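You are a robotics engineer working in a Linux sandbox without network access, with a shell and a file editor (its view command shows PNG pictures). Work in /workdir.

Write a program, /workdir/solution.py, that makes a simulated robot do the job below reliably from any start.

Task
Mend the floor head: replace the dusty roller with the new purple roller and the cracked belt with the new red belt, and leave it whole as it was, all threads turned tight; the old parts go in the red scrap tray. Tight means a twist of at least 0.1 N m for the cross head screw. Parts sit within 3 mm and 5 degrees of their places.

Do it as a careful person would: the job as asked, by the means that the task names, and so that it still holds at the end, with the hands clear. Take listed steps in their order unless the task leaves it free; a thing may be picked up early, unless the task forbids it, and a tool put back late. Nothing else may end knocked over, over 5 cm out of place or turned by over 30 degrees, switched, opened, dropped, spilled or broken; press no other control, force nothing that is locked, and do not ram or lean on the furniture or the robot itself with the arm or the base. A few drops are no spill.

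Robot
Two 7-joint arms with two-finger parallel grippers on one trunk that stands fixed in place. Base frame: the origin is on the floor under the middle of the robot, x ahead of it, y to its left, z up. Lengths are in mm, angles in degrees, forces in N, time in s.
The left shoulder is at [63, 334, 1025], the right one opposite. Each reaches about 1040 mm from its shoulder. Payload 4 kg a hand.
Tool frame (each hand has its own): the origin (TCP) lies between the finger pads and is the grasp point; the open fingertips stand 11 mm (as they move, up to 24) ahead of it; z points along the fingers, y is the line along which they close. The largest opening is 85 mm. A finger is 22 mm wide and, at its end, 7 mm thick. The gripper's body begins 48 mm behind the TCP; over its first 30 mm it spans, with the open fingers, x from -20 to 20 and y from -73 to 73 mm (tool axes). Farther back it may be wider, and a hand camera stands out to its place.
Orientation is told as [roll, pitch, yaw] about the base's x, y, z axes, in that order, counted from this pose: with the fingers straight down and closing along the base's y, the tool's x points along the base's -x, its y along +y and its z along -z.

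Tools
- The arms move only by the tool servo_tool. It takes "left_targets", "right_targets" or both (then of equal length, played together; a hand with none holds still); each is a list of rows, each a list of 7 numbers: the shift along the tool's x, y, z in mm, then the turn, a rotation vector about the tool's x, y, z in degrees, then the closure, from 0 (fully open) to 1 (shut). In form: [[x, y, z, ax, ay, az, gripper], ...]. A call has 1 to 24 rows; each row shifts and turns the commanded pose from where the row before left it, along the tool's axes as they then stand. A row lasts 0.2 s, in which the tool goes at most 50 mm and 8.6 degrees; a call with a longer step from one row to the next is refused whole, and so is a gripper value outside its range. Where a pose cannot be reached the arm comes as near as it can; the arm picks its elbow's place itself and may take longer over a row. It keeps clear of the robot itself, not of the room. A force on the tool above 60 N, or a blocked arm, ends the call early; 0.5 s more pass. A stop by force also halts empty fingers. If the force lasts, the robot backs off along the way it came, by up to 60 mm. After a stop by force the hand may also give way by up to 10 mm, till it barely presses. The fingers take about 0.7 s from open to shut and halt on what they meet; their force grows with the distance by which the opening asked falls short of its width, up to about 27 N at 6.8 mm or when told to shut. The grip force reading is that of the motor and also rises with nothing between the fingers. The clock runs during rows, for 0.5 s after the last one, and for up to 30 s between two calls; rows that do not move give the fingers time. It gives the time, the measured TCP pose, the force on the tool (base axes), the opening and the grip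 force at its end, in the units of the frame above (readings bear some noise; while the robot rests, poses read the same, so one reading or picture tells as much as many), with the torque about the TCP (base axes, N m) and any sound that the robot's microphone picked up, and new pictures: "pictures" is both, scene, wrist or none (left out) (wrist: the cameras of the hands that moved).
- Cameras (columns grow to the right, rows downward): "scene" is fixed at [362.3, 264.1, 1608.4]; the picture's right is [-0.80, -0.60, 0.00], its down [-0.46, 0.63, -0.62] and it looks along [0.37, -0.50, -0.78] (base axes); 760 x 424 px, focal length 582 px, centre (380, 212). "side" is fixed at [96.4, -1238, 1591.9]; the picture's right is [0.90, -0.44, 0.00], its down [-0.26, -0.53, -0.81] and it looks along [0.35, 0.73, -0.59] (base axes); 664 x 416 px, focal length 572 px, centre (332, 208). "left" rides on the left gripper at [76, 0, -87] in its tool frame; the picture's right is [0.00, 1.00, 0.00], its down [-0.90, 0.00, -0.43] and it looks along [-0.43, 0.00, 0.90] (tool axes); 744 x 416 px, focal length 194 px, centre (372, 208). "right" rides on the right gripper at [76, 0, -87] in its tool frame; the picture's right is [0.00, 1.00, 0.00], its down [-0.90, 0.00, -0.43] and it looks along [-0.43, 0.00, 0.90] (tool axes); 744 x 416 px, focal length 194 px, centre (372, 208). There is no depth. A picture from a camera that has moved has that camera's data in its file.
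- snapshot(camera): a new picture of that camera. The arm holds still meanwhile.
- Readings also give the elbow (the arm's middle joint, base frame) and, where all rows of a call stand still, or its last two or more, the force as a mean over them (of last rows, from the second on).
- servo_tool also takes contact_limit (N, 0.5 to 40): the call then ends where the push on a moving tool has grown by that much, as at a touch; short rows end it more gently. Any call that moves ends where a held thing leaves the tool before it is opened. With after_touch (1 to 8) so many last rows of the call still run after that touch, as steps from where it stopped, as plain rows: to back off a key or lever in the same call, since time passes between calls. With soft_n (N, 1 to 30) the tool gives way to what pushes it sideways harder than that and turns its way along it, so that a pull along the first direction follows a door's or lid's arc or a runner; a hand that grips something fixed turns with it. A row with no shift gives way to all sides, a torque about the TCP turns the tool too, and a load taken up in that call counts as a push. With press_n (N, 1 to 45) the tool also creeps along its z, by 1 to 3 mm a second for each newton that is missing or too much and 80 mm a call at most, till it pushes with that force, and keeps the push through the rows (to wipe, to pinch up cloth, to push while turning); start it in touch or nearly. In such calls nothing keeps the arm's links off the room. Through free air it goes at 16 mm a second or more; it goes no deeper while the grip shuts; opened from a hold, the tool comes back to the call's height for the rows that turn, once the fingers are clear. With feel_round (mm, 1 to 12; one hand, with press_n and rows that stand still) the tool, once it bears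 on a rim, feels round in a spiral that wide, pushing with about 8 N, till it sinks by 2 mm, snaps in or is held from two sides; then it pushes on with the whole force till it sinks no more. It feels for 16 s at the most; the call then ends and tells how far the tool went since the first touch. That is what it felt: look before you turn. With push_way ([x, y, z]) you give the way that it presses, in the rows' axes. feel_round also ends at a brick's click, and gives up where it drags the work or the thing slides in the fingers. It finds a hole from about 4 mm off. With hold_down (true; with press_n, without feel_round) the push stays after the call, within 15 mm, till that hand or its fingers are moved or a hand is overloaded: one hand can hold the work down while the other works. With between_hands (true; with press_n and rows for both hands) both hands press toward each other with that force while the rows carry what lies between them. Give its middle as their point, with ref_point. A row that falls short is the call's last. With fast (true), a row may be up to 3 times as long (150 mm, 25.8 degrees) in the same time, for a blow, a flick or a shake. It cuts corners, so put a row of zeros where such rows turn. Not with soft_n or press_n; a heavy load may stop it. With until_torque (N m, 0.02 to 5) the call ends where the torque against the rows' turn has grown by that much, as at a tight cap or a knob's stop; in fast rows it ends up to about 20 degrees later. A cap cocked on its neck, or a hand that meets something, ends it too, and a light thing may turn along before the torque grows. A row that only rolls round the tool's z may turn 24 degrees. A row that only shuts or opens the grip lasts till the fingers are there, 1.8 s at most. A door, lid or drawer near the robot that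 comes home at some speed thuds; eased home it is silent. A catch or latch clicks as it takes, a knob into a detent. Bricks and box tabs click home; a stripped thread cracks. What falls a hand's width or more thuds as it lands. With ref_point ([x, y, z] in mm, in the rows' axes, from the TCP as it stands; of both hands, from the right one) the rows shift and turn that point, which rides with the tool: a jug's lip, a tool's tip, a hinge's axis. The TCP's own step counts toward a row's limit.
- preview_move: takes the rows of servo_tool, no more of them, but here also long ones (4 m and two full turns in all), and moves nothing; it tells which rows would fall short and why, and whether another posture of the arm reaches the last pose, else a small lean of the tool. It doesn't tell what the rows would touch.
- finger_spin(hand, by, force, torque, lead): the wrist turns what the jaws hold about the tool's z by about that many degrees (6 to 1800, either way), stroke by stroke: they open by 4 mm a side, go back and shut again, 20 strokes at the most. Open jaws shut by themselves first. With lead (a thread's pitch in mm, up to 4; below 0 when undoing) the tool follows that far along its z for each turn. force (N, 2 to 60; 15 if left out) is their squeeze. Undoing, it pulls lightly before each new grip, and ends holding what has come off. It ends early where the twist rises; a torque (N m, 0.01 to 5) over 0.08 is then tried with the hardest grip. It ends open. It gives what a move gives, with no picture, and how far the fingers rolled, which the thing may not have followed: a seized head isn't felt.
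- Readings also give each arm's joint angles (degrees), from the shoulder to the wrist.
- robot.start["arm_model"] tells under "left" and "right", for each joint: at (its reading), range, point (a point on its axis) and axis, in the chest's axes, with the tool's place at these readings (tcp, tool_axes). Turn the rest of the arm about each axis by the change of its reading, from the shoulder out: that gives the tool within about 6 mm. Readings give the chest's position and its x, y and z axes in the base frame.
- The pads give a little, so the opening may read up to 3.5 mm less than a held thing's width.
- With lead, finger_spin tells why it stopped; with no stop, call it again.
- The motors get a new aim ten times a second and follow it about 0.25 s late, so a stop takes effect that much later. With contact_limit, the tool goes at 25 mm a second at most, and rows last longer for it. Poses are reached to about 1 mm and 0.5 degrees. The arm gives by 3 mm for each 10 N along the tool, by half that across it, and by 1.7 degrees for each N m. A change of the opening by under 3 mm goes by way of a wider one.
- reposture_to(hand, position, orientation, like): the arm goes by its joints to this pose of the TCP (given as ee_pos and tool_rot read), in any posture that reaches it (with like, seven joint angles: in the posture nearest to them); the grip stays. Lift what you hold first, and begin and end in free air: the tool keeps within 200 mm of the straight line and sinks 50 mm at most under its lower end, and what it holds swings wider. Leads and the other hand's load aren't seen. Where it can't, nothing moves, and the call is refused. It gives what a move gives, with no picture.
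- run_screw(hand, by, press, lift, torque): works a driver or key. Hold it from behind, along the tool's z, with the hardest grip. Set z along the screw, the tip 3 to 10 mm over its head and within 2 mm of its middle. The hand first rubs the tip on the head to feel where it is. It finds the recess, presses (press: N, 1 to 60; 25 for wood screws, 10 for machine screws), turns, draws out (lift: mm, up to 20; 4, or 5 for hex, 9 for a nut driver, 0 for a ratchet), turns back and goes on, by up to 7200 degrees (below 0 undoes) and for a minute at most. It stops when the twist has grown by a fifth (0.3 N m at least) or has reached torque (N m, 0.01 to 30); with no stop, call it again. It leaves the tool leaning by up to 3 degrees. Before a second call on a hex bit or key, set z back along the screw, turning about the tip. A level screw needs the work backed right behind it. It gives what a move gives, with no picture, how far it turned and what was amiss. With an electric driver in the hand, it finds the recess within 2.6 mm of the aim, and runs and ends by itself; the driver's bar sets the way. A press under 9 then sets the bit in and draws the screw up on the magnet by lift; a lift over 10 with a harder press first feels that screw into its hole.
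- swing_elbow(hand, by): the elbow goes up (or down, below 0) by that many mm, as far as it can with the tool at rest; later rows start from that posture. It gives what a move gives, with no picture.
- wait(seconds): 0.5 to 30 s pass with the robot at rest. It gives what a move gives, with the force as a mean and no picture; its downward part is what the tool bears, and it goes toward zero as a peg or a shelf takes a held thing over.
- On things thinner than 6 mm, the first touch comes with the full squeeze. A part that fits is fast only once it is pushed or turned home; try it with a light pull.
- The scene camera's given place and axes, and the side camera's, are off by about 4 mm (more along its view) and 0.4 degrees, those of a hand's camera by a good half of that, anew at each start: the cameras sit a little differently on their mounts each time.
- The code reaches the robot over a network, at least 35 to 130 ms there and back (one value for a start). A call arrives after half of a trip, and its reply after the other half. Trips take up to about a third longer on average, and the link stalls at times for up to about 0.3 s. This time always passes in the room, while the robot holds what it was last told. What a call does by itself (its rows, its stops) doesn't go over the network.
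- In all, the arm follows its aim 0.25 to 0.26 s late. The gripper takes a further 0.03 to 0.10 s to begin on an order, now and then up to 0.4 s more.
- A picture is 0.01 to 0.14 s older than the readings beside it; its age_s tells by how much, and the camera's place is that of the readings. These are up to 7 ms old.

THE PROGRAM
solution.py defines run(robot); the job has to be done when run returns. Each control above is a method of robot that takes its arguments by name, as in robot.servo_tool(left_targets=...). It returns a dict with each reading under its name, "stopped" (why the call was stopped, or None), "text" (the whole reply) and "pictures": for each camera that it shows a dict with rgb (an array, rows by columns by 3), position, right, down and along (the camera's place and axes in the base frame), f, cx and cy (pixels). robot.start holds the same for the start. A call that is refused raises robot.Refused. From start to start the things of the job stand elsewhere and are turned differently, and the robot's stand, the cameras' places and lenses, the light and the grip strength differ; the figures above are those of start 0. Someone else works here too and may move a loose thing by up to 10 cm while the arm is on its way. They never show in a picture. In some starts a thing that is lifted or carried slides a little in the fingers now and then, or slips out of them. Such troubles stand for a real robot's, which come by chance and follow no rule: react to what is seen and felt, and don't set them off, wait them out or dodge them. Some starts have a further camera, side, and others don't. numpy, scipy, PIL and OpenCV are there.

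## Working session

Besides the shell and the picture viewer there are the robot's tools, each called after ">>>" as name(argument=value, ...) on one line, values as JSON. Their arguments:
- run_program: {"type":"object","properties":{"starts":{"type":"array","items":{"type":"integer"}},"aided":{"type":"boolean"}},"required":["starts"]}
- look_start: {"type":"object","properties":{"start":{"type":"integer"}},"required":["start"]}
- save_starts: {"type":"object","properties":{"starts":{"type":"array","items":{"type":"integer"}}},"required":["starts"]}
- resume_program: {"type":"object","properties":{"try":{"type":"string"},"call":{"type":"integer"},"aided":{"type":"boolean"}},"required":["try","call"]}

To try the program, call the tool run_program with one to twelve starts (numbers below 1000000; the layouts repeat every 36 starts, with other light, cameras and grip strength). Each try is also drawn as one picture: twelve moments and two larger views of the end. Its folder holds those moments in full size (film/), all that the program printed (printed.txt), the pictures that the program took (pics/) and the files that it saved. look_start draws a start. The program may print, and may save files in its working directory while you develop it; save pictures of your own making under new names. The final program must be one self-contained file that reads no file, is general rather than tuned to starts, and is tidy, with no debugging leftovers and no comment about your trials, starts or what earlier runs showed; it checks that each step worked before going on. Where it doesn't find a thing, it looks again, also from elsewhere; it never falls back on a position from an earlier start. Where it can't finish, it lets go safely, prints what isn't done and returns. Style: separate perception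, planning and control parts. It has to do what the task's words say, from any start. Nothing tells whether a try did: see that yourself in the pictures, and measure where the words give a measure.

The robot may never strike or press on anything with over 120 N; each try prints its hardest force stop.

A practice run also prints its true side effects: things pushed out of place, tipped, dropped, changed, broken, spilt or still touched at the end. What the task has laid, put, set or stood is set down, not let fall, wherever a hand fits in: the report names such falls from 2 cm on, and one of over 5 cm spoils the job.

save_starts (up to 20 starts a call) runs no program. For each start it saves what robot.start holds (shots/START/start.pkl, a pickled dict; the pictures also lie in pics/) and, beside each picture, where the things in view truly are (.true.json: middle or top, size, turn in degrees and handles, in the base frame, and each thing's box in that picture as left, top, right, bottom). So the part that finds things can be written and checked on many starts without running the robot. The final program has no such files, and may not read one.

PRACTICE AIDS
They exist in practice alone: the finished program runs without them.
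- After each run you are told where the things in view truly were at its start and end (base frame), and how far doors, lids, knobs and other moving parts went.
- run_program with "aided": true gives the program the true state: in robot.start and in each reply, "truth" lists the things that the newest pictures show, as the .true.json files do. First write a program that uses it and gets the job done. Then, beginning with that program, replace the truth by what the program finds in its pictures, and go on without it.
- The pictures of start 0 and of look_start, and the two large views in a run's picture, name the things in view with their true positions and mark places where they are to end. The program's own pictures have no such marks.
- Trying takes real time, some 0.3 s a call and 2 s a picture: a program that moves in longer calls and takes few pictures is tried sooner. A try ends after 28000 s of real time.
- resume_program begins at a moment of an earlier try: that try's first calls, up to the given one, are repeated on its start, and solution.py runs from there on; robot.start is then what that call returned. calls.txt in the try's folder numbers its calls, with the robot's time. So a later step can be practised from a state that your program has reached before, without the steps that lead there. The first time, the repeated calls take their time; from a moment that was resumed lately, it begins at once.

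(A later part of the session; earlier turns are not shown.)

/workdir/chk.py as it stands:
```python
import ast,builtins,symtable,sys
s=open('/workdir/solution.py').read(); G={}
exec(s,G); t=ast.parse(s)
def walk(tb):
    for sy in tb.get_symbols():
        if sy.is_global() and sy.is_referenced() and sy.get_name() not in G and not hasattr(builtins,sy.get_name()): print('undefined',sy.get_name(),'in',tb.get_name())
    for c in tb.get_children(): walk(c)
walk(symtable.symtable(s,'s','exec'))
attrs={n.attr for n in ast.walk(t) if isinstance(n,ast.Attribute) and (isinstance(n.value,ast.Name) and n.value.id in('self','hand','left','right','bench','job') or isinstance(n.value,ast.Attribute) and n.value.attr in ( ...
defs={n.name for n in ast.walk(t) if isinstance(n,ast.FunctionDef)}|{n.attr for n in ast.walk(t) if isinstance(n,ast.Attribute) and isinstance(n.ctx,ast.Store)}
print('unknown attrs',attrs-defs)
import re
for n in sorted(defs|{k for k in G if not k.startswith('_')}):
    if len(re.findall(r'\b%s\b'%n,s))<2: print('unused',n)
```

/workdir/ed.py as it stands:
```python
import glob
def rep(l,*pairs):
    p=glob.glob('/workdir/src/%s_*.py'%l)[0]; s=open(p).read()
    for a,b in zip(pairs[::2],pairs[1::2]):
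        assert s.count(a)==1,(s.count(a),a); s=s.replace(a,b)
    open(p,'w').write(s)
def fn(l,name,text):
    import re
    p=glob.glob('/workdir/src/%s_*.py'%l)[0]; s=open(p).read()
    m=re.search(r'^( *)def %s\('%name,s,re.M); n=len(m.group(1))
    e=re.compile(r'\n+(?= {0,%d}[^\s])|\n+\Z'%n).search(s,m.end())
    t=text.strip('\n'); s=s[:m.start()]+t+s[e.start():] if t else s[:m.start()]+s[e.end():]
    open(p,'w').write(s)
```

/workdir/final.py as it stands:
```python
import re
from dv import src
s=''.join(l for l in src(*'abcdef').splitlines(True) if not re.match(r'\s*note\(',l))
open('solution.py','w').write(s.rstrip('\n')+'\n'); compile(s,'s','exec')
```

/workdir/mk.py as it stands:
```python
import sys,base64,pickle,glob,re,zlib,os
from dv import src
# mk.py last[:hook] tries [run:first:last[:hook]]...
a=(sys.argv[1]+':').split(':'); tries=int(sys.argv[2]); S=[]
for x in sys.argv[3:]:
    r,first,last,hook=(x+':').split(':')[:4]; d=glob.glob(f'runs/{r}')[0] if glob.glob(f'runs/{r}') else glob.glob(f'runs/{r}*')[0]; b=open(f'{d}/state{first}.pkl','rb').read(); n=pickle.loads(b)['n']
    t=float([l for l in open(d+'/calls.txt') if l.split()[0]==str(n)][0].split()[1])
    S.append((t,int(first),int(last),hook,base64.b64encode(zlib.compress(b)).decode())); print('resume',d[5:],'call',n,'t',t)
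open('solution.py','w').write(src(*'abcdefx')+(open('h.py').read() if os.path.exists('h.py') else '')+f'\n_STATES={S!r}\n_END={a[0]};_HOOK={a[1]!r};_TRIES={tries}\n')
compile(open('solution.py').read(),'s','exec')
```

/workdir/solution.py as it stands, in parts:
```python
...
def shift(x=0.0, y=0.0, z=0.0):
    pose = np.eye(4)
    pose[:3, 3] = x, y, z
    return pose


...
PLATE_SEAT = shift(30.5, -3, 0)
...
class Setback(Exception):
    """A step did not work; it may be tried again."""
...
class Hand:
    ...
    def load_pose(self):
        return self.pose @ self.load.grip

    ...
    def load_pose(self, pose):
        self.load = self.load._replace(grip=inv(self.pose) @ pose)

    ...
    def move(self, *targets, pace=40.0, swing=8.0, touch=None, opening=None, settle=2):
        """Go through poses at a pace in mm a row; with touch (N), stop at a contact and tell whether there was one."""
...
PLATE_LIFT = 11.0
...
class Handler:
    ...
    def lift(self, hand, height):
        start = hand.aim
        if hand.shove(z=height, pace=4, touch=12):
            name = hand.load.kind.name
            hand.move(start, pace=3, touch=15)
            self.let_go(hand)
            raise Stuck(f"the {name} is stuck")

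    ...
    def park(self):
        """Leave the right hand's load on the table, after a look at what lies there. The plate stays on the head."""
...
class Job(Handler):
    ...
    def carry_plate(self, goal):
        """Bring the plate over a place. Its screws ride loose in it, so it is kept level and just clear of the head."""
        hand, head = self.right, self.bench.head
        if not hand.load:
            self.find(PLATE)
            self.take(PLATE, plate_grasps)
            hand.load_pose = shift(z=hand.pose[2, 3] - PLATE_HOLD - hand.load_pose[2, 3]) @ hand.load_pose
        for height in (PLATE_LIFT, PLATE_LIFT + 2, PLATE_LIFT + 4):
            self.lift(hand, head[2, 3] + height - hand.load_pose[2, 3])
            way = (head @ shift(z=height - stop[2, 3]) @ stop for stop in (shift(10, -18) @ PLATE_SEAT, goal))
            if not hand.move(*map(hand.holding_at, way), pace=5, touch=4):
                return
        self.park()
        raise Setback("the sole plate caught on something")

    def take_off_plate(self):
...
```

```bash
cd /workdir; grep -v VIEW runs/076*/log.txt | cut -c1-140 | tail -12; cat src/c_perception.py
```

```text
170 r 1  802.7,-270.8,892.1   -5.5,-16.9,20.8 F -0.1,0.4,0.2 M -0.01,0.02,0.01 w 31.5  J 13,56,23,49,-22,59,-154
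171 r 13  775.2,-289.2,890.4   -1.8,-0.5,90.4 F 0.3,0.6,-0.1 M 0.03,0,0 w 31.5  J 4,68,12,16,-12,93,-90
172 r 8 c 774.6,-289.5,857   -0.7,-0.1,90.9 F -1.1,0.2,-0.1 M -0.04,0.01,0.01 w 31.5  J 5,70,12,18,-12,90,-90
173 r 5 c 775.7,-289.8,840.8   -0.1,-0.3,90.4 F -0.3,0.7,-0.3 M 0.02,0,-0.03 w 31.5  J 4,72,12,17,-12,90,-90
174 r 7 c 775.3,-289.4,813.4   -0.1,-0.2,90.4 F -0.1,0.2,0.7 M -0.02,-0.01,0 w 31.5  J 5,72,12,21,-12,85,-90
175 r 2  775.4,-289.3,814.4   -0.2,-0.2,90.9 F 0,0.2,3.6 M -0.04,-0.03,0.03 w 16.2  J 5,72,12,21,-12,85,-89
176 r 4 c 774.6,-289.2,817.9   -0.1,-0.2,90.9 F 0.1,-0.7,-1.4 M 0.02,-0.01,-0.01 w 16.2  J 5,72,12,21,-12,86,-89
177 r 24 c 779.9,-290.1,820.4   -0.6,0.1,90 F 0.2,0.3,-1.8 M 0.02,0,0 w 16.2  J 5,73,12,19,-12,87,-90
178 r 24 c 781.5,-289.4,814.5   -0.6,-0.1,90 F -0.2,-0.7,0.6 M 0.11,-0.01,0.05 w 16.2 row 5: touch J 4,74,12,18,-12,87,-90
179 r 1  780.9,-290.1,814.4   -0.6,-0.1,90 F -0.1,0.3,0.7 M -0.01,0.03,0.03 w 30.6  J 4,74,12,18,-12,86,-90
180 r 6  780.7,-289.9,859.4   -1.2,0.1,90 F 0.6,0.5,-0.5 M -0.01,0.01,0.04 w 30.6  J 4,72,12,14,-12,92,-91
END real 141
# ======================================================================================
# Perception
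# ======================================================================================

Fit = namedtuple("Fit", "pose share count")

# For each colour: a mix of the channels that falls across the thing's outline, and a test for its pixels.
COLOURS = {
    "red": ((1, -2, 1), lambda r, g, b: (r - np.maximum(g, b) > 0.25 * r + 4) & (r - 2 * g + b > 0.2 * r)),
    "yellow": ((0, 1, -1), lambda r, g, b: (g - b > 0.5 * g + 4) & (g > 0.66 * r) & (g < 1.05 * r)),
    "yellowish": ((0, 1, -1), lambda r, g, b: (g - b > 0.2 * g + 4) & (g > 0.6 * r) & (g < 1.05 * r)),
    "purple": ((1, -2, 1), lambda r, g, b: (b - g > 0.3 * b + 4) & (r - g > 0.08 * b) & (b > r)),
    "green": ((-1, 2, -1), lambda r, g, b: (g - r > 0.3 * g + 3) & (g - b > 0.15 * g)),
}


class View:
    """A hand camera's picture with the camera's pose and the boxes that may stand in its way."""

    def __init__(self, picture, hand, blockers):
        rgb = picture["rgb"].astype(np.float32)
        self.told = np.eye(4)
        self.told[:3] = np.column_stack([picture[key] for key in ("right", "down", "along", "position")])
        self.focal, self.centre = picture["f"], np.array([picture["cx"], picture["cy"]]) - 0.5
        self.size = np.array(rgb.shape[1::-1])
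        self.hand, self.tool, self.blockers = hand, hand.pose, blockers
        bright = rgb.max(2)
        greys = rgb[(np.ptp(rgb, axis=2) < 0.25 * bright) & (bright > 60) & (bright < 250)]
        cast = np.median(greys / greys.mean(1, keepdims=True), axis=0) if len(greys) else np.ones(3, np.float32)
        self.rgb = cv2.GaussianBlur(rgb / cast, (0, 0), 0.6)
        self.layers = {}

    @property
    def camera(self):
        return self.hand.base_fix @ self.told @ self.hand.mount_fix

    def layer(self, colour):
        """The colour's contrast picture and its mask."""
        if colour not in self.layers:
            mix, test = COLOURS[colour]
            self.layers[colour] = self.rgb @ np.float32(mix), test(*cv2.split(self.rgb)).astype(np.float32)
        return self.layers[colour]

    def compare(self, earlier, level):
        """Add the layer of what has changed since an earlier view from the same place."""
        spots = self.on_level(np.indices(self.size).T.reshape(-1, 2), level).reshape(self.rgb.shape)
        now, before = np.log(self.rgb + 12), np.log(sample(earlier.rgb, earlier.project(spots)) + 12)
        now -= np.median(now - before, axis=(0, 1))
        change = np.maximum(cv2.erode(before, None) - now, now - cv2.dilate(before, None)).max(2)
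        change = ndimage.grey_closing(change, 3)
        self.layers["changed"] = 100 * change, np.float32(change > 0.2)

    def project(self, points):
        local = apply(inv(self.camera), points)
        return self.centre + self.focal * local[..., :2] / np.maximum(local[..., 2:], 5.0)

    def on_level(self, pixels, height):
        rays = np.c_[(pixels - self.centre) / self.focal, np.ones(len(pixels))] @ self.camera[:3, :3].T
        return place(self.camera) + rays * (height - self.camera[2, 3]) / np.minimum(rays[:, 2:], -1e-3)

    def shows(self, points, blockers=()):
        """Which of the points lie in the picture with nothing known in front of them."""
        pixels = self.project(points)
        shown = np.all((pixels > 3) & (pixels < self.size - 4), axis=1)
        for solid in [*self.blockers, *blockers]:
            into = inv(solid.pose)
            eye = apply(into, place(self.camera))
            rays = apply(into, points) - eye + 1e-9
            first, second = (-solid.half - eye) / rays, (solid.half - eye) / rays
            enter, leave = np.minimum(first, second).max(1), np.maximum(first, second).min(1)
            shown &= ~((enter < leave) & (enter < 1) & (enter > 0))
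        return shown


def sample(picture, pixels):
    pixels = np.float32(pixels)
    return cv2.remap(picture, pixels[..., 0], pixels[..., 1], cv2.INTER_LINEAR, borderMode=cv2.BORDER_REPLICATE)


def draw(view, parts, pose, zoom=1):
    """The silhouette of convex parts, and the corners round each part's own outline."""
    canvas = np.zeros(view.size[::-1] * zoom, np.uint8)
    pixels = np.float32(view.project(apply(pose, np.concatenate(parts))))
    rims = []
    for part, spots in zip(parts, np.split(pixels, np.cumsum([len(part) for part in parts]))):
        rim = cv2.convexHull(spots, returnPoints=False)[:, 0]
        cv2.fillConvexPoly(canvas, np.int32(np.round(spots[rim] * zoom * 16)), 1, shift=4)
        rims.append(part[rim])
    return canvas, rims


def outline(view, parts, pose, blockers):
    """Points of a thing that lie on its visible silhouette, and their outward directions in the picture."""
    canvas, rims = draw(view, parts, pose, zoom=2)
    starts, ends = np.concatenate(rims), np.concatenate([np.roll(rim, -1, axis=0) for rim in rims])
    runs = view.project(apply(pose, ends)) - view.project(apply(pose, starts))
    lengths = np.clip(norm(runs, axis=1), 1e-6, 400)
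    marks = np.interp(np.arange(1, lengths.sum(), 2.0), np.append(0, np.cumsum(lengths)), np.arange(len(runs) + 1))
    edge = np.minimum(marks.astype(int), len(runs) - 1)
    points = starts[edge] + (marks - edge)[:, None] * (ends - starts)[edge]
    normals = (runs[:, ::-1] * [1, -1] / np.maximum(norm(runs, axis=1), 1e-6)[:, None])[edge]
    shown = view.shows(apply(pose, points), blockers)
    points, normals = points[shown], normals[shown]
    beside = view.project(apply(pose, points))[:, None] + normals[:, None] * [[1.0], [2.5]]
    beside = np.int32(np.round(2 * beside))
    free = ~canvas[beside[..., 1], beside[..., 0]].any(1)
    return points[free], normals[free]


def edge_offsets(view, colour, pixels, normals, reach):
    """How far along each normal the colour ends; nan where it does not."""
    contrast, mask = view.layer(colour)
    along = np.arange(-reach - 2.5, reach + 2.6, 0.5)
    lines = pixels[:, None] + along[:, None] * normals[:, None]
    profile, inside = sample(contrast, lines), sample(mask, lines)
    fall = profile[:, 3:-5] - profile[:, 5:-3]
    before, here, after = fall[:, :-2], fall[:, 1:-1], fall[:, 2:]
    usable = (here >= before) & (here >= after) & (here > 4) & (inside[:, 3:-7] > 0.3) & (inside[:, 10:] < 0.5)
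    best = np.argmax(usable * np.sqrt(np.abs(here)) * np.exp(-(along[5:-5] / reach) ** 2), axis=1)
    pick = np.arange(len(best)), best
    peak = 0.25 * (before[pick] - after[pick]) / np.minimum(before[pick] - 2 * here[pick] + after[pick], -1e-6)
    return np.where(usable[pick], along[5:-5][best] + peak, np.nan)


def outline_errors(view, shape, pose, blockers, reach):
    """The outline's errors in pixels, and their slopes by the thing's pose and by the camera's mount."""
    errors, slopes = [np.zeros(0)], [np.zeros((0, 12))]
    to_camera = inv(view.camera) @ pose
    for patch in shape:
        points, normals = outline(view, patch.parts, pose, blockers)
        if len(points):
            errors.append(edge_offsets(view, patch.colour, view.project(apply(pose, points)), normals, reach))
            local = apply(to_camera, points)
            grade = np.c_[normals, -(normals * local[:, :2]).sum(1) / local[:, 2]] * view.focal / local[:, 2:]
            own = grade @ to_camera[:3, :3]
            slopes.append(np.c_[own, np.radians(np.cross(points, own)), -grade, np.radians(np.cross(grade, local))])
    return np.concatenate(errors), np.concatenate(slopes)


def fit(views, kind, pose, spread, blockers=(), reach=10, calibrate=False):
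    """Lay a thing's outline on the colour edges in the views.

    spread tells how far each of the six freedoms may leave the first guess.
    calibrate corrects the camera's mount as well.
    """
    hand, guess = views[0].hand, pose
    stiffness = 1 / np.maximum([*spread, *np.multiply(calibrate, [2.5, 2.5, 2.5, 0.25, 0.25, 0.25])], 1e-4) ** 2
    for span in (reach, reach, reach, 0.6 * reach, 0.6 * reach, 3, 3, 2, 2, 2):
        span = max(2, round(span))
        screens = [*blockers, *moved(kind.screens, pose)]
        found = [outline_errors(view, kind.shape, pose, screens, span) for view in views]
        errors, slopes = map(np.concatenate, zip(*found))
        seen = ~np.isnan(errors)
        weighted = slopes[seen].T / (1 + (errors[seen] / (0.4 * span)) ** 2) ** 2
        gone = inv(guess) @ pose
        drift = np.concatenate([place(gone), rotvec(gone), place(hand.mount_fix), rotvec(hand.mount_fix)])
        drift[6:] *= calibrate
        step = np.linalg.solve(weighted @ slopes[seen] + np.diag(stiffness),
                               weighted @ errors[seen] - stiffness * drift)
        pose = pose @ nudge(step[:6])
        if calibrate:
            hand.mount_fix = hand.mount_fix @ nudge(step[6:])
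    count = int((np.abs(errors[seen]) < 1.2).sum())
    return Fit(pose, count / max(len(errors), 1), count)


def merit(found):
    return found.count * found.share ** 2


def convincing(found):
    return found is not None and found.share > 0.5 and found.count > 50


def blobs(view, colour):
    """The pixels of each patch of a colour; small gaps are bridged."""
    mask = view.layer(colour)[1] > 0
    labels, count = ndimage.label(ndimage.binary_dilation(mask, iterations=3 if colour == "purple" else 1))
    patches = [np.argwhere(mask & (labels == label))[:, ::-1] for label in range(1, count + 1)]
    return [pixels[::1 + len(pixels) // 400] for pixels in patches if len(pixels) > 40]


def overlap(view, patch, pose, blockers):
    """How well a patch's silhouette covers its colour and nothing more, from 0 to 1."""
    if not view.shows(apply(pose, [np.concatenate(patch.parts).mean(0)]), blockers)[0]:
        return 0.0
    canvas = draw(view, patch.parts, pose)[0]
    left, top, width, height = cv2.boundingRect(canvas)
    window = np.s_[max(top - 8, 0):top + height + 8, max(left - 8, 0):left + width + 8]
    drawn, seen = (cv2.GaussianBlur(np.float32(layer[window]), (0, 0), 2)
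                   for layer in (canvas, view.layer(patch.colour)[1]))
    return np.minimum(drawn, seen).sum() / (np.maximum(drawn, seen)[drawn > 1e-3].sum() + 50)


def extent(kind):
    """The middle of a thing's coloured part and its lengths along its axes."""
    points = np.concatenate(kind.shape[0].parts)
    return (points.min(0) + points.max(0)) / 2, np.ptp(points, axis=0)


def tumbles(kind):
    """Poses over a level in which a fallen thing may have come to lie."""
    middle, lengths = extent(kind)
    sides = [turn(z=90)] if lengths.argmax() == 1 else [turn(x=angle) for angle in (0, 45, 90, 135)]
    for side, slope, height in itertools.product(sides, (-22, 0, 22), (10, 30, 50, 70)):
        yield shift(z=height) @ turn(y=slope) @ side @ shift(*-middle)


def guesses(view, kind, rests):
    """Poses in which a thing that lies in one of some rests would give rise to a blob of the view."""
    middle, lengths = extent(kind)
    for pixels, rest in itertools.product(blobs(view, kind.colour), rests):
        spots = view.on_level(pixels, apply(rest, middle)[2])[:, :2]
        centre, sides, angle = cv2.minAreaRect(np.float32(spots))
        if 0.4 < max(sides) / lengths.max() < 3 and norm(centre - view.camera[:2, 3]) < 500:
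            for yaw in angle + np.arange(0, 360, 90):
                pose = turn(z=yaw) @ rest
                yield shift(*(centre - apply(pose, middle)[:2])) @ pose


def search(views, kind, levels, blockers=(), last=None, fallen=False):
    """The best fit of a thing anywhere in the views, or None.

    The plate and the standing cover look alike from both ends, so they are taken to face about as they last did.
    """
    rests = [shift(z=level) @ rest for rest in (tumbles(kind) if fallen else kind.rests) for level in levels]
    poses = [pose for view in views for pose in guesses(view, kind, rests)]
    if last is not None and (kind is PLATE or kind is COVER):
        poses = [pose for pose in poses if pose[:3, 0] @ last[:3, 0] > 0 or pose[2, 2] < 0.8]
    poses.sort(key=lambda pose: -sum(overlap(view, patch, pose, blockers) for view in views for patch in kind.shape))
    chosen = []
    for pose in poses:
        if len(chosen) < (50 if fallen else 12) and all(max(apart(pose, other)) > 10 + 5 * fallen for other in chosen):
            chosen.append(pose)
    fits = (fit(views, kind, pose, freedoms(kind, pose, fallen), blockers) for pose in chosen)
    return max(fits, key=merit, default=None)


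def freedoms(kind, pose, fallen):
    """How far a lying thing may be from a guess, in its own axes. The plate's thin stripe hardly tells its height."""
    if fallen:
        return [15, 15, 15, 10, 0 if extent(kind)[1].argmax() == 1 else 10, 10]
    upright = np.abs(pose[2, :3]) > 0.7
    return [*np.where(upright, 0 if kind is PLATE else 5, 20), *np.where(upright, 10, 0.02)]


def bristle_match(view, pose):
    """How well the roller's bristle rows lie on their colours and break up the purple of its body."""
    eye = apply(inv(pose), place(view.camera))[::2]
    purple = view.layer("purple")[0]
    body = np.percentile(sample(purple, view.project(apply(pose, bristle_tufts(0) * [0, 1, 0]))), 70) + 1
    match = 0.0
    for row, colour in enumerate((None, "yellow", "green")):
        tufts = bristle_tufts(row)
        rays = (eye - tufts[:, ::2]) / norm(eye - tufts[:, ::2], axis=1, keepdims=True)
        in_line = np.abs(tufts[:, 0] * rays[:, 1] - tufts[:, 2] * rays[:, 0]) < 11
        in_front = (tufts[:, ::2] * rays).sum(1) > 0
        shown, pixels = view.shows(apply(pose, tufts)), view.project(apply(pose, tufts))
        match += 2 * (0.6 - np.clip(sample(purple, pixels).ravel() / body, 0, 1))[shown & in_line & in_front].sum()
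        if colour:
            match += (sample(view.layer(colour)[1], pixels).ravel() - 0.5)[shown & (in_front | ~in_line)].sum()
    return match


def rolled(views, pose, flips=(0, 180)):
    """Turn a fitted roller end for end and about its axis till its bristle rows match."""
    def match(candidate):
        return sum(bristle_match(view, candidate) for view in views)

    pose = max((pose @ turn(z=flip) @ turn(y=roll) for flip in flips for roll in range(0, 360, 4)), key=match)
    return max((pose @ turn(y=roll) for roll in np.arange(-4, 4.1, 0.5)), key=match)


def toppled(views, pose, blockers):
    """The cover is nearly square across: of all ways to turn it within its outline, take the cleanest fit."""
    middle = shift(0, -2, -19)
    poses = [pose @ middle @ turn(x=side) @ turn(z=end) @ inv(middle) for side in range(0, 360, 90) for end in (0, 180)]
    fits = (fit(views, COVER, each, freedoms(COVER, each, True), blockers) for each in poses)
    return max(fits, key=lambda found: merit(found) * found.share ** 4).pose


def aimed_by_bit(view, pose):
    """Swing the held driver's pose about its grip till the bit is where it shows against the yellow cover."""
    along, across = np.meshgrid(np.arange(-20, 24, 0.1), np.arange(-8, 8.1, 0.2), indexing="ij")
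    rgb = sample(view.rgb, view.project(apply(pose, DRIVER_TIP + np.dstack([along, across, 0 * along]))))
    yellow = (rgb[..., 1] - rgb[..., 2]) / (rgb[..., 1] + 1)
    steel = yellow < 0.6 * np.percentile(yellow, 70)
    widths = steel.sum(1)
    full = np.median(widths[-50:])
    narrow = np.flatnonzero(widths < 9)
    if not 15 < full < 50 or not len(narrow):
        return None
    x, y = along[narrow[-1], 0] - BIT_POINT, across[narrow[-1]:][steel[narrow[-1]:]].mean()
    return pose @ turn(*np.degrees(np.array([-y, x]) / DRIVER_TIP[2]))


def locate(views, kind, table, blockers, last, fallen):
    """The pose of a thing that lies about, or None; last is where it was last known to be."""
    fits = [search(views, kind, [table], blockers, last, fallen)]
    if last is not None and kind is not PLATE and not fallen:
        fits.append(fit(views, kind, last, (10, 10, 10, 3, 3 * (kind is not ROLLER), 5), blockers))
    found = max(filter(convincing, fits), key=merit, default=None)
    if found is None:
        return None
    if kind is DRIVER:
        return fit(views, kind, shift(*place(found.pose)), (10, 10, 5, 0, 0, 0), blockers).pose
    if kind is COVER and found.pose[2, 2] < 0.8:
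        return toppled(views, found.pose, blockers)
    return rolled(views, found.pose) if kind is ROLLER else found.pose


def still_there(view, kind, pose, table, blockers):
    """Whether a view shows a thing at a pose, and not better anywhere else."""
    here = fit([view], kind, pose, (1.5, 1.5, 1.5, 0, 0, 0), blockers, reach=4)
    elsewhere = search([view], kind, [table], blockers, pose)
    if convincing(elsewhere) and apart(elsewhere.pose, pose)[0] > 15 and merit(elsewhere) > 1.3 * merit(here):
        return False
    return here.share > 0.35


def in_fingers(view, holder):
    """The fit of a held thing. It may have slid and swung between the pads; a pinched one may also sit askew."""
    kind, pads = holder.load.kind, holder.pose @ shift(z=FINGERTIP - 6)
    grip = inv(pads) @ holder.load_pose
    held = kind._replace(shape=[Patch(colour, [apply(grip, part) for part in parts]) for colour, parts in kind.shape],
                         screens=moved(kind.screens, grip))
    sideways = float(view.hand is holder and kind is not PLATE)
    deep, askew = 3 * (kind is not PLATE), 3 * holder.pinching
    starts = ((0, 0), (-30, 0), (-12, 0), (12, 0), (30, 0), (0, -20), (0, -8), (0, 8), (0, 20))
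    fits = [fit([view], held, pads @ shift(x=slide) @ turn(y=swing), (6, sideways, deep, askew, 5, askew))
            for slide, swing in starts if kind is not PLATE or not slide]
    best = max(fits, key=lambda found: merit(found) * (1.15 if found is fits[0] else 1))
    centred = shift(y=0 if holder.pinching else -(inv(pads) @ best.pose)[1, 3])
    if kind is ROLLER:
        grip = inv(best.pose) @ rolled([view], best.pose @ grip, flips=(0,))
    return best._replace(pose=best.pose @ centred @ grip)


def driver_in_fingers(view, last):
    """The held driver's pose, or None: its body tells how deep it sits in the fingers, its bit how it leans."""
    def refined(pose, depths):
        fits = (fit([view], DRIVER, pose @ shift(z=depth), (0.1, 0.5, 6, 0, 0, 0)) for depth in depths)
        return aimed_by_bit(view, max(fits, key=merit).pose)

    for swing in (0, -4, 4, -8, 8, -12, 12, -16, 16):
        rough = refined(last @ turn(y=swing), (0, -6, 6, 12))
        if rough is not None:
            fine = refined(rough, (0,))
            return rough if fine is None else fine
    return None


def bare_table(views, points, blockers, before):
    """Which points on the table are free of wood, mats and the like in some view; unseen ones stay as before."""
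    bare, seen = np.zeros((2, *before.shape), bool)
    for view in views:
        rgb = sample(view.rgb, view.project(points))
        tint = np.ptp(rgb, axis=2)
        plain = (tint < 0.25 * rgb.max(2)) | (rgb[..., 1] - rgb.min(2) < 0.25 * tint)
        shown = view.shows(points.reshape(-1, 3), blockers).reshape(before.shape)
        bare |= plain & shown
        seen |= shown
    return ndimage.binary_opening(np.where(seen, bare, before))
```

```bash
cd /workdir; grep -B13 "caught on" runs/076*/log.txt | cut -c1-140; grep "^heights" runs/072_start73/log.txt | head -8; grep "^heights" runs/067_start80/log.txt | head -6;  grep "^heights" runs/072_start72/log.txt | head -4
```

```text
heights [-2.1  0.3  1.2  1.2]
heights [-2.9 -0.2  1.   1.1]
heights [-0.9 -1.  -1. ]
heights [-1.4  1.2  1. ]
heights [-2.4 -0.   1.2  1.2]
heights [9.  7.2] False
heights [9.  7.2 5.6] False
heights [9.  7.2 5.6 3.6] True
heights [-2.2 -0.   1.2  1.2]
heights [-2.8 -0.5  1.   1. ]
heights [-2.1 -0.1  1.1  1.1]
heights [-2.1 -0.   1.1  1.1]
heights [2.5 0.9] False
heights [ 2.5  0.9 -1. ] False
heights [-1.7  0.6  1.4  1.4]
heights [-2.1  0.6  1.4  1.3]
heights [-0.9  0.9  1.4  1.4]
heights [-2.2  0.2  1.4  1.4]
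```

```bash
cd /workdir; grep -B10 "SETBACK" runs/076*/log.txt | cut -c1-170; sed -n '/STEP 11/,/STEP 12/p' runs/072_start73/log.txt | grep "^heights\|ppu\|TIP" | cut -c1-120 | head -32
```

```text
146 r 5 c 715.6,-272.9,835.2   0,0.2,90.1 F 0.2,-0.8,0.2 M -0.01,0.01,-0.01 w 32.1  J 10,58,15,50,-13,72,-88
147 r 7 c 715.7,-272.2,807.2   0,0.2,90.1 F 1.2,0.2,0.5 M -0.01,0,0.03 w 32.1 row 7: touch J 10,60,15,51,-14,69,-87
148 r 1  715.8,-272.1,808.3   0,0.2,90.1 F 0.6,0,0.2 M 0.01,0.02,-0.04 w 32.1  J 10,60,15,51,-14,69,-87
149 r 2  715.5,-272.2,808.4   0,0.2,90.1 F -0.8,-0.4,0.9 M -0.04,0.04,0.03 w 16.0  J 10,60,15,51,-14,69,-87
150 r 5 c 715.5,-272.3,819.2   -0.1,0.2,90.1 F -0.1,-0.3,-1.2 M -0.03,0.01,-0.02 w 16.0  J 10,59,15,51,-13,70,-88
151 r 19 c 741.3,-289.1,822.4   -0.3,0.3,90.1 F -0.8,0.5,1.4 M -0.08,-0.08,-0.06 w 16.0 row 10: touch J 8,63,15,41,-14,75,-87
152 r 3 c 741.3,-289.2,822.4   -0.3,0.3,90.1 F 0.3,0,4.1 M -0.01,-0.02,0.03 w 16.0  J 8,63,15,41,-14,75,-87
153 r 18 c 764.3,-290.1,822.7   -0.4,0.2,90 F 0.4,-0.5,-0.3 M -0.04,-0.03,-0.01 w 16.0 row 14: touch J 6,68,15,30,-14,81,-89
154 r 3 c 764.2,-289.5,823.6   -0.4,0.1,90 F -0.4,0.3,-1.6 M -0.03,-0.03,0.01 w 16.0  J 6,68,15,29,-14,82,-88
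155 r 22 c 777.8,-288.4,826.7   -0.8,0,90 F -0.3,-0.3,1.8 M -0.04,0.05,0.01 w 0.0 row 21: touch J 5,72,15,21,-14,86,-90
SETBACK the sole plate slipped out of the fingers
TIP [ 625.8 -145.   804.2] [ 1.  -0.2  0.1] | T 
TIP [ 624.5 -150.3  802.7] [-0.1  0.2 -0. ] | T 
436 r 8 ppu 691.7,-353.1,934.5   -0.8,-53.8,-0.8 F 0.3,0.3,5.3 M 0.22,-0.01,0.02 w 42.1  J -24,35,-31,116,-29,-26,-140
heights [9.  7.2] False
437 r 8 ppu 691.3,-353.2,932.9   -0.7,-54,-2.6 F 0.1,1.1,5.9 M 0.2,-0.04,0.01 w 42.1  J -22,35,-30,116,-31,-28,-140
heights [9.  7.2 5.6] False
438 r 24 ppu 691.5,-353.8,930.9   -0.7,-54.2,-4.4 F -0.1,0,-1.6 M 0.05,-0.06,0.03 w 42.1 row 12: the torque grew by the 
heights [9.  7.2 5.6 3.6] True
439 r 12 ppu 693.1,-353,930.5   -1.2,-54.5,-4.6 F 0.1,0.4,-0.6 M -0.03,-0.06,0 w 42.1 row 6: the torque grew by the amou
heights [9.  7.2 5.6 3.6 3.3] True
TIP [ 617.3 -147.1  797. ] [-0.2  2.3  0. ] | T 
447 r 8 ppu 690.9,-352.9,930   -1.3,-56.5,0.8 F -0.3,0,-0.1 M -0.07,-0.06,-0.02 w 42.1 row 6: the torque grew by the amo
heights [-2.2 -2.7] True
TIP [ 619.7 -146.9  802.7] [-0.2  0.9  0.1] | T 
455 r 8 ppu 738.1,-339.9,932.7   -0.8,-58.1,-0.7 F -0.6,0.6,8 M 0,0,-0.04 w 42.1  J -21,40,-30,111,-26,-31,-141
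heights [2.8 0.6] False
456 r 8 ppu 738.3,-339.7,931   -0.8,-58,-2.2 F -0.1,-0.1,5.1 M 0.01,-0.02,-0.02 w 42.1  J -19,40,-28,110,-29,-32,-141
heights [ 2.8  0.6 -1.1] False
457 r 24 ppu 739.1,-339.5,929.4   -0.7,-58.2,-4.9 F -0.4,0.4,0.7 M -0.02,-0.04,0 w 42.1 row 16: the torque grew by the a
heights [ 2.8  0.6 -1.1 -2.7] True
TIP [ 619.2 -145.6  801.1] [0.1 1.5 0.1] | T 
465 r 8 ppu 737.7,-204.4,931.2   -1.3,-59.5,-0.2 F -1.3,-1.1,6.1 M -0.06,0.15,0 w 42.1  J 0,42,-27,108,-45,-41,-136
heights [ 1.1 -0.2] False
466 r 8 ppu 737.8,-204.6,929.3   -1.1,-59.5,-2.3 F -1,0,7 M -0.1,0.04,0 w 42.1  J 0,43,-27,107,-47,-42,-136
heights [ 1.1 -0.2 -2.1] False
467 r 24 ppu 737.7,-203.6,928.1   -1.3,-59.9,-2.2 F -0.3,-0.4,-3.5 M -0.02,0.02,-0.02 w 42.1 row 8: the torque grew by t
heights [ 1.1 -0.2 -2.1 -3.2] True
TIP [ 619.4 -147.1  803.3] [-0.1  1.4  0. ] | T 
475 r 8 ppu 688.9,-187.9,930.9   -0.5,-60.8,-0.9 F -0.6,-0.8,6.6 M 0.06,0.08,0.04 w 42.1  J 1,40,-29,116,-43,-49,-142
heights [2.1 0.6] False
476 r 8 ppu 689.2,-188.2,928.7   -0.1,-60.8,-3 F -0.9,0.3,6.6 M 0.12,0.08,0.02 w 42.1  J 3,41,-29,116,-46,-50,-142
heights [ 2.1  0.6 -1.6] False
```

```bash
cd /workdir; cat > /tmp/e4.py <<'EOF'
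from ed import *
rep('f','''        for height in (PLATE_LIFT, PLATE_LIFT + 2, PLATE_LIFT + 4):
            self.lift(hand, head[2, 3] + height - hand.load_pose[2, 3])
            way = (head @ shift(z=height - stop[2, 3]) @ stop for stop in (shift(10, -18) @ PLATE_SEAT, goal))
            if not hand.move(*map(hand.holding_at, way), pace=5, touch=4):
                return
        self.park()
        raise Setback("the sole plate caught on something")
''','''        self.lift(hand, head[2, 3] + PLATE_LIFT - hand.load_pose[2, 3])
        way = (head @ shift(z=PLATE_LIFT - stop[2, 3]) @ stop for stop in (shift(10, -18) @ PLATE_SEAT, goal))
        if hand.move(*map(hand.holding_at, way), pace=5, touch=4):
            self.park()
            raise Setback("the sole plate caught on something")
''')
EOF
PYTHONPATH=. python /tmp/e4.py; python final.py; python chk.py | grep -v "in top"; awk 'length>120' solution.py; grep -n "note(\"\|_tru" solution.py; wc -l solution.py; python mk.py 14 7; rm -rf /tmp/src_077; cp -r src /tmp/src_077
```

```text
unknown attrs set()
1942 solution.py
```

>>> run_program(starts=[76,78,81,85,86,93,94,168,98,99,100,101])

```text
start 76: the program ran to its end; ended at 917 s after 486 calls; force stops 0; side effects: none; picture: runs/077_start76/film.png
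truly, at the start (base frame, mm): purple roller middle [552.0, -248.0, 743.0], turned -90.0 degrees; red belt middle [544.0, -407.0, 733.0], turned 82.0 degrees; yellow belt cover middle [685.0, -146.0, 767.0], turned -90.0 degrees; grey sole plate middle [685.0, -263.0, 786.0], turned -90.0 degrees; dusty roller middle [647.0, -253.0, 760.0], turned -90.0 degrees; scrap top [658.0, -570.0, 724.0], turned -90.0 degrees; yellow bristle strip middle [610.0, -725.0, 785.0], turned -90.0 degrees; green bristle strip middle [660.0, -725.0, 785.0], turned -90.0 degrees; red scrap tray middle [658.0, -570.0, 732.0], turned -90.0 degrees; green bristle strip middle [710.0, -725.0, 785.0], turned -90.0 degrees; electric cross screwdriver middle [829.0, -460.0, 879.0], turned -90.0 degrees; address label middle [713.0, 250.0, 795.0], turned -90.0 degrees; yellow bristle strip middle [760.0, -725.0, 785.0], turned -90.0 degrees; way bar (green end pushed in: it drives in; red: o middle [834.0, -460.0, 828.0], slid to -5.0 (shut -5.0, open 5.0); electric cross screwdriver shaft middle [828.0, -460.0, 775.0], turned to 0.0 degrees (shut 0.0, open 360.0); label feeder middle [761.0, 250.0, 757.0], turned -90.0 degrees
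truly, at the end (base frame, mm): purple roller middle [647.0, -254.0, 760.0], turned -90.0 degrees; red belt middle [675.0, -149.0, 760.0], turned -90.0 degrees; yellow belt cover middle [685.0, -146.0, 767.0], turned -90.0 degrees; grey sole plate middle [685.0, -263.0, 786.0], turned -90.0 degrees; cross head screw middle [693.0, -188.0, 781.0], turned -69.0 degrees; dusty roller middle [661.0, -587.0, 742.0], turned 0.0 degrees; cracked belt middle [659.0, -546.0, 737.0], turned -90.0 degrees; scrap top [658.0, -572.0, 724.0], turned -90.0 degrees; blue mailer right front ear middle [477.0, 461.0, 721.0], turned to -0.0 degrees (shut 90.0, open 0.0); blue mailer right wall top middle [560.0, 415.0, 721.0], turned to 0.0 degrees (shut 90.0, open 0.0); blue mailer right inner wall middle [560.0, 381.0, 721.0], turned to 0.0 degrees (shut 90.0, open 0.0); blue mailer right outer wall middle [560.0, 450.0, 721.0], turned to -0.0 degrees (shut 90.0, open 0.0); electric cross screwdriver middle [826.0, -458.0, 879.0], turned -90.0 degrees; red scrap tray middle [658.0, -572.0, 732.0], turned -90.0 degrees; yellow bristle strip middle [610.0, -725.0, 785.0], turned -90.0 degrees; blue mailer front wall middle [475.0, 580.0, 721.0], turned to 0.0 degrees (shut 90.0, open 0.0)
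truly, parts that move: way bar (green end pushed in: it drives in; red: o slides from -5 (shut) to 5 (open) mm: -5 at the start, -5 to 5 on the way, 5 at the end; electric cross screwdriver shaft turns from 0 (shut) to 360 (open) degrees: 0 at the start, 0 to 11586.3 on the way, 4699 at the end; blue mailer right front ear turns from 90 (shut) to 0 (open) degrees: -0 at the start, -0 to -0 on the way, -0 at the end; blue mailer right wall top turns from 90 (shut) to 0 (open) degrees: 0 at the start, 0 to 0 on the way, 0 at the end; blue mailer right inner wall turns from 90 (shut) to 0 (open) degrees: 0 at the start, 0 to 0 on the way, 0 at the end; blue mailer right outer wall turns from 90 (shut) to 0 (open) degrees: -0 at the start, -0 to -0 on the way, -0 at the end; blue mailer front wall turns from 90 (shut) to 0 (open) degrees: 0 at the start, 0 to 0 on the way, 0 at the end; blue mailer right back ear turns from 90 (shut) to 0 (open) degrees: 0 at the start, 0 to 0 on the way, 0 at the end
ok 1

start 78: the program ran to its end; ended at 901 s after 458 calls; force stops 0; side effects: none; picture: runs/077_start78/film.png
truly, at the start (base frame, mm): purple roller middle [552.0, -248.0, 743.0], turned -90.0 degrees; red belt middle [535.0, -479.0, 724.0], turned -5.0 degrees; yellow belt cover middle [685.0, -146.0, 767.0], turned -90.0 degrees; grey sole plate middle [685.0, -263.0, 786.0], turned -90.0 degrees; cross head screw middle [693.0, -188.0, 781.0], turned -90.0 degrees; cross head screw middle [741.0, -205.0, 781.0], turned -90.0 degrees; dusty roller middle [647.0, -253.0, 760.0], turned -90.0 degrees; scrap top [658.0, -570.0, 724.0], turned -90.0 degrees; address label middle [713.0, 250.0, 795.0], turned -90.0 degrees; electric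 cross screwdriver middle [829.0, -460.0, 879.0], turned -90.0 degrees; red scrap tray middle [658.0, -570.0, 732.0], turned -90.0 degrees; way bar (green end pushed in: it drives in; red: o middle [834.0, -460.0, 828.0], slid to -5.0 (shut -5.0, open 5.0); yellow bristle strip middle [610.0, -725.0, 785.0], turned -90.0 degrees; electric cross screwdriver shaft middle [828.0, -460.0, 775.0], turned to 0.0 degrees (shut 0.0, open 360.0); label feeder middle [761.0, 250.0, 757.0], turned -90.0 degrees; green bristle strip middle [660.0, -725.0, 785.0], turned -90.0 degrees
truly, at the end (base frame, mm): purple roller middle [647.0, -254.0, 760.0], turned -90.0 degrees; red belt middle [675.0, -149.0, 760.0], turned -89.0 degrees; yellow belt cover middle [685.0, -146.0, 767.0], turned -90.0 degrees; grey sole plate middle [685.0, -263.0, 786.0], turned -90.0 degrees; cross head screw middle [693.0, -188.0, 781.0], turned 99.0 degrees; cross head screw middle [741.0, -205.0, 781.0], turned -35.0 degrees; dusty roller middle [664.0, -585.0, 742.0], turned -179.0 degrees; cracked belt middle [661.0, -544.0, 737.0], turned -89.0 degrees; scrap top [658.0, -569.0, 724.0], turned -90.0 degrees; blue mailer right front ear middle [477.0, 461.0, 721.0], turned to -0.0 degrees (shut 90.0, open 0.0); blue mailer right wall top middle [560.0, 415.0, 721.0], turned to 0.0 degrees (shut 90.0, open 0.0); blue mailer right inner wall middle [560.0, 381.0, 721.0], turned to 0.0 degrees (shut 90.0, open 0.0); blue mailer right outer wall middle [560.0, 450.0, 721.0], turned to -0.0 degrees (shut 90.0, open 0.0); electric cross screwdriver middle [830.0, -460.0, 879.0], turned -90.0 degrees; red scrap tray middle [658.0, -569.0, 732.0], turned -90.0 degrees; yellow bristle strip middle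 [610.0, -725.0, 785.0], turned -90.0 degrees
truly, parts that move: way bar (green end pushed in: it drives in; red: o slides from -5 (shut) to 5 (open) mm: -5 at the start, -5 to 5 on the way, 5 at the end; electric cross screwdriver shaft turns from 0 (shut) to 360 (open) degrees: 0 at the start, 0 to 11693 on the way, 4447.1 at the end; blue mailer right front ear turns from 90 (shut) to 0 (open) degrees: -0 at the start, -0 to -0 on the way, -0 at the end; blue mailer right wall top turns from 90 (shut) to 0 (open) degrees: 0 at the start, 0 to 0 on the way, 0 at the end; blue mailer right inner wall turns from 90 (shut) to 0 (open) degrees: 0 at the start, 0 to 0 on the way, 0 at the end; blue mailer right outer wall turns from 90 (shut) to 0 (open) degrees: -0 at the start, -0 to -0 on the way, -0 at the end; blue mailer front wall turns from 90 (shut) to 0 (open) degrees: 0 at the start, 0 to 0 on the way, 0 at the end
ok 0

start 81: the program ran to its end; ended at 987 s after 486 calls; force stops 0; side effects: none; picture: runs/077_start81/film.png
truly, at the start (base frame, mm): purple roller middle [552.0, -248.0, 743.0], turned -90.0 degrees; red belt middle [842.0, -364.0, 724.0], turned -87.0 degrees; yellow belt cover middle [685.0, -146.0, 767.0], turned -90.0 degrees; grey sole plate middle [685.0, -263.0, 786.0], turned -90.0 degrees; cross head screw middle [693.0, -188.0, 781.0], turned -90.0 degrees; cross head screw middle [741.0, -205.0, 781.0], turned -90.0 degrees; dusty roller middle [647.0, -253.0, 760.0], turned -90.0 degrees; scrap top [658.0, -570.0, 724.0], turned -90.0 degrees; yellow bristle strip middle [610.0, -725.0, 785.0], turned -90.0 degrees; green bristle strip middle [660.0, -725.0, 785.0], turned -90.0 degrees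; red scrap tray middle [658.0, -570.0, 732.0], turned -90.0 degrees; green bristle strip middle [710.0, -725.0, 785.0], turned -90.0 degrees; electric cross screwdriver middle [829.0, -460.0, 879.0], turned -90.0 degrees; yellow bristle strip middle [760.0, -725.0, 785.0], turned -90.0 degrees; way bar (green end pushed in: it drives in; red: o middle [834.0, -460.0, 828.0], slid to -5.0 (shut -5.0, open 5.0)
truly, at the end (base frame, mm): purple roller middle [647.0, -253.0, 760.0], turned -90.0 degrees; red belt middle [676.0, -149.0, 760.0], turned -88.0 degrees; yellow belt cover middle [685.0, -146.0, 767.0], turned -90.0 degrees; grey sole plate middle [685.0, -263.0, 786.0], turned -90.0 degrees; cross head screw middle [693.0, -188.0, 781.0], turned -178.0 degrees; cross head screw middle [741.0, -205.0, 781.0], turned 36.0 degrees; dusty roller middle [657.0, -596.0, 742.0], turned 0.0 degrees; cracked belt middle [660.0, -547.0, 737.0], turned -90.0 degrees; scrap top [658.0, -574.0, 724.0], turned -90.0 degrees; blue mailer right front ear middle [477.0, 461.0, 721.0], turned to -0.0 degrees (shut 90.0, open 0.0); blue mailer right wall top middle [560.0, 415.0, 721.0], turned to 0.0 degrees (shut 90.0, open 0.0); blue mailer right inner wall middle [560.0, 381.0, 721.0], turned to 0.0 degrees (shut 90.0, open 0.0); blue mailer right outer wall middle [560.0, 450.0, 721.0], turned to -0.0 degrees (shut 90.0, open 0.0); electric cross screwdriver middle [829.0, -459.0, 879.0], turned -90.0 degrees; red scrap tray middle [658.0, -574.0, 732.0], turned -90.0 degrees; yellow bristle strip middle [610.0, -725.0, 785.0], turned -90.0 degrees
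truly, parts that move: way bar (green end pushed in: it drives in; red: o slides from -5 (shut) to 5 (open) mm: -5 at the start, -5 to 5 on the way, 5 at the end; blue mailer right front ear turns from 90 (shut) to 0 (open) degrees: -0 at the start, -0 to -0 on the way, -0 at the end; blue mailer right wall top turns from 90 (shut) to 0 (open) degrees: 0 at the start, 0 to 0 on the way, 0 at the end; blue mailer right inner wall turns from 90 (shut) to 0 (open) degrees: 0 at the start, 0 to 0 on the way, 0 at the end; blue mailer right outer wall turns from 90 (shut) to 0 (open) degrees: -0 at the start, -0 to -0 on the way, -0 at the end; blue mailer front wall turns from 90 (shut) to 0 (open) degrees: 0 at the start, 0 to 0 on the way, 0 at the end; electric cross screwdriver shaft turns from 0 (shut) to 360 (open) degrees: 0 at the start, 0 to 11796 on the way, 4591.2 at the end; blue mailer right back ear turns from 90 (shut) to 0 (open) degrees: 0 at the start, 0 to 0 on the way, 0 at the end
ok 0

start 85: the program ran to its end; ended at 990 s after 510 calls; force stops 0; side effects: none; picture: runs/077_start85/film.png
truly, at the start (base frame, mm): purple roller middle [552.0, -298.0, 743.0], turned -90.0 degrees; red belt middle [753.0, -462.0, 733.0], turned 52.0 degrees; yellow belt cover middle [685.0, -196.0, 767.0], turned -90.0 degrees; grey sole plate middle [685.0, -313.0, 786.0], turned -90.0 degrees; dusty roller middle [647.0, -303.0, 760.0], turned -90.0 degrees; scrap top [658.0, -620.0, 724.0], turned -90.0 degrees; address label middle [713.0, 200.0, 795.0], turned -90.0 degrees; electric cross screwdriver middle [829.0, -510.0, 879.0], turned -90.0 degrees; red scrap tray middle [658.0, -620.0, 732.0], turned -90.0 degrees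; leaflet middle [923.0, -142.0, 868.0], turned -93.0 degrees
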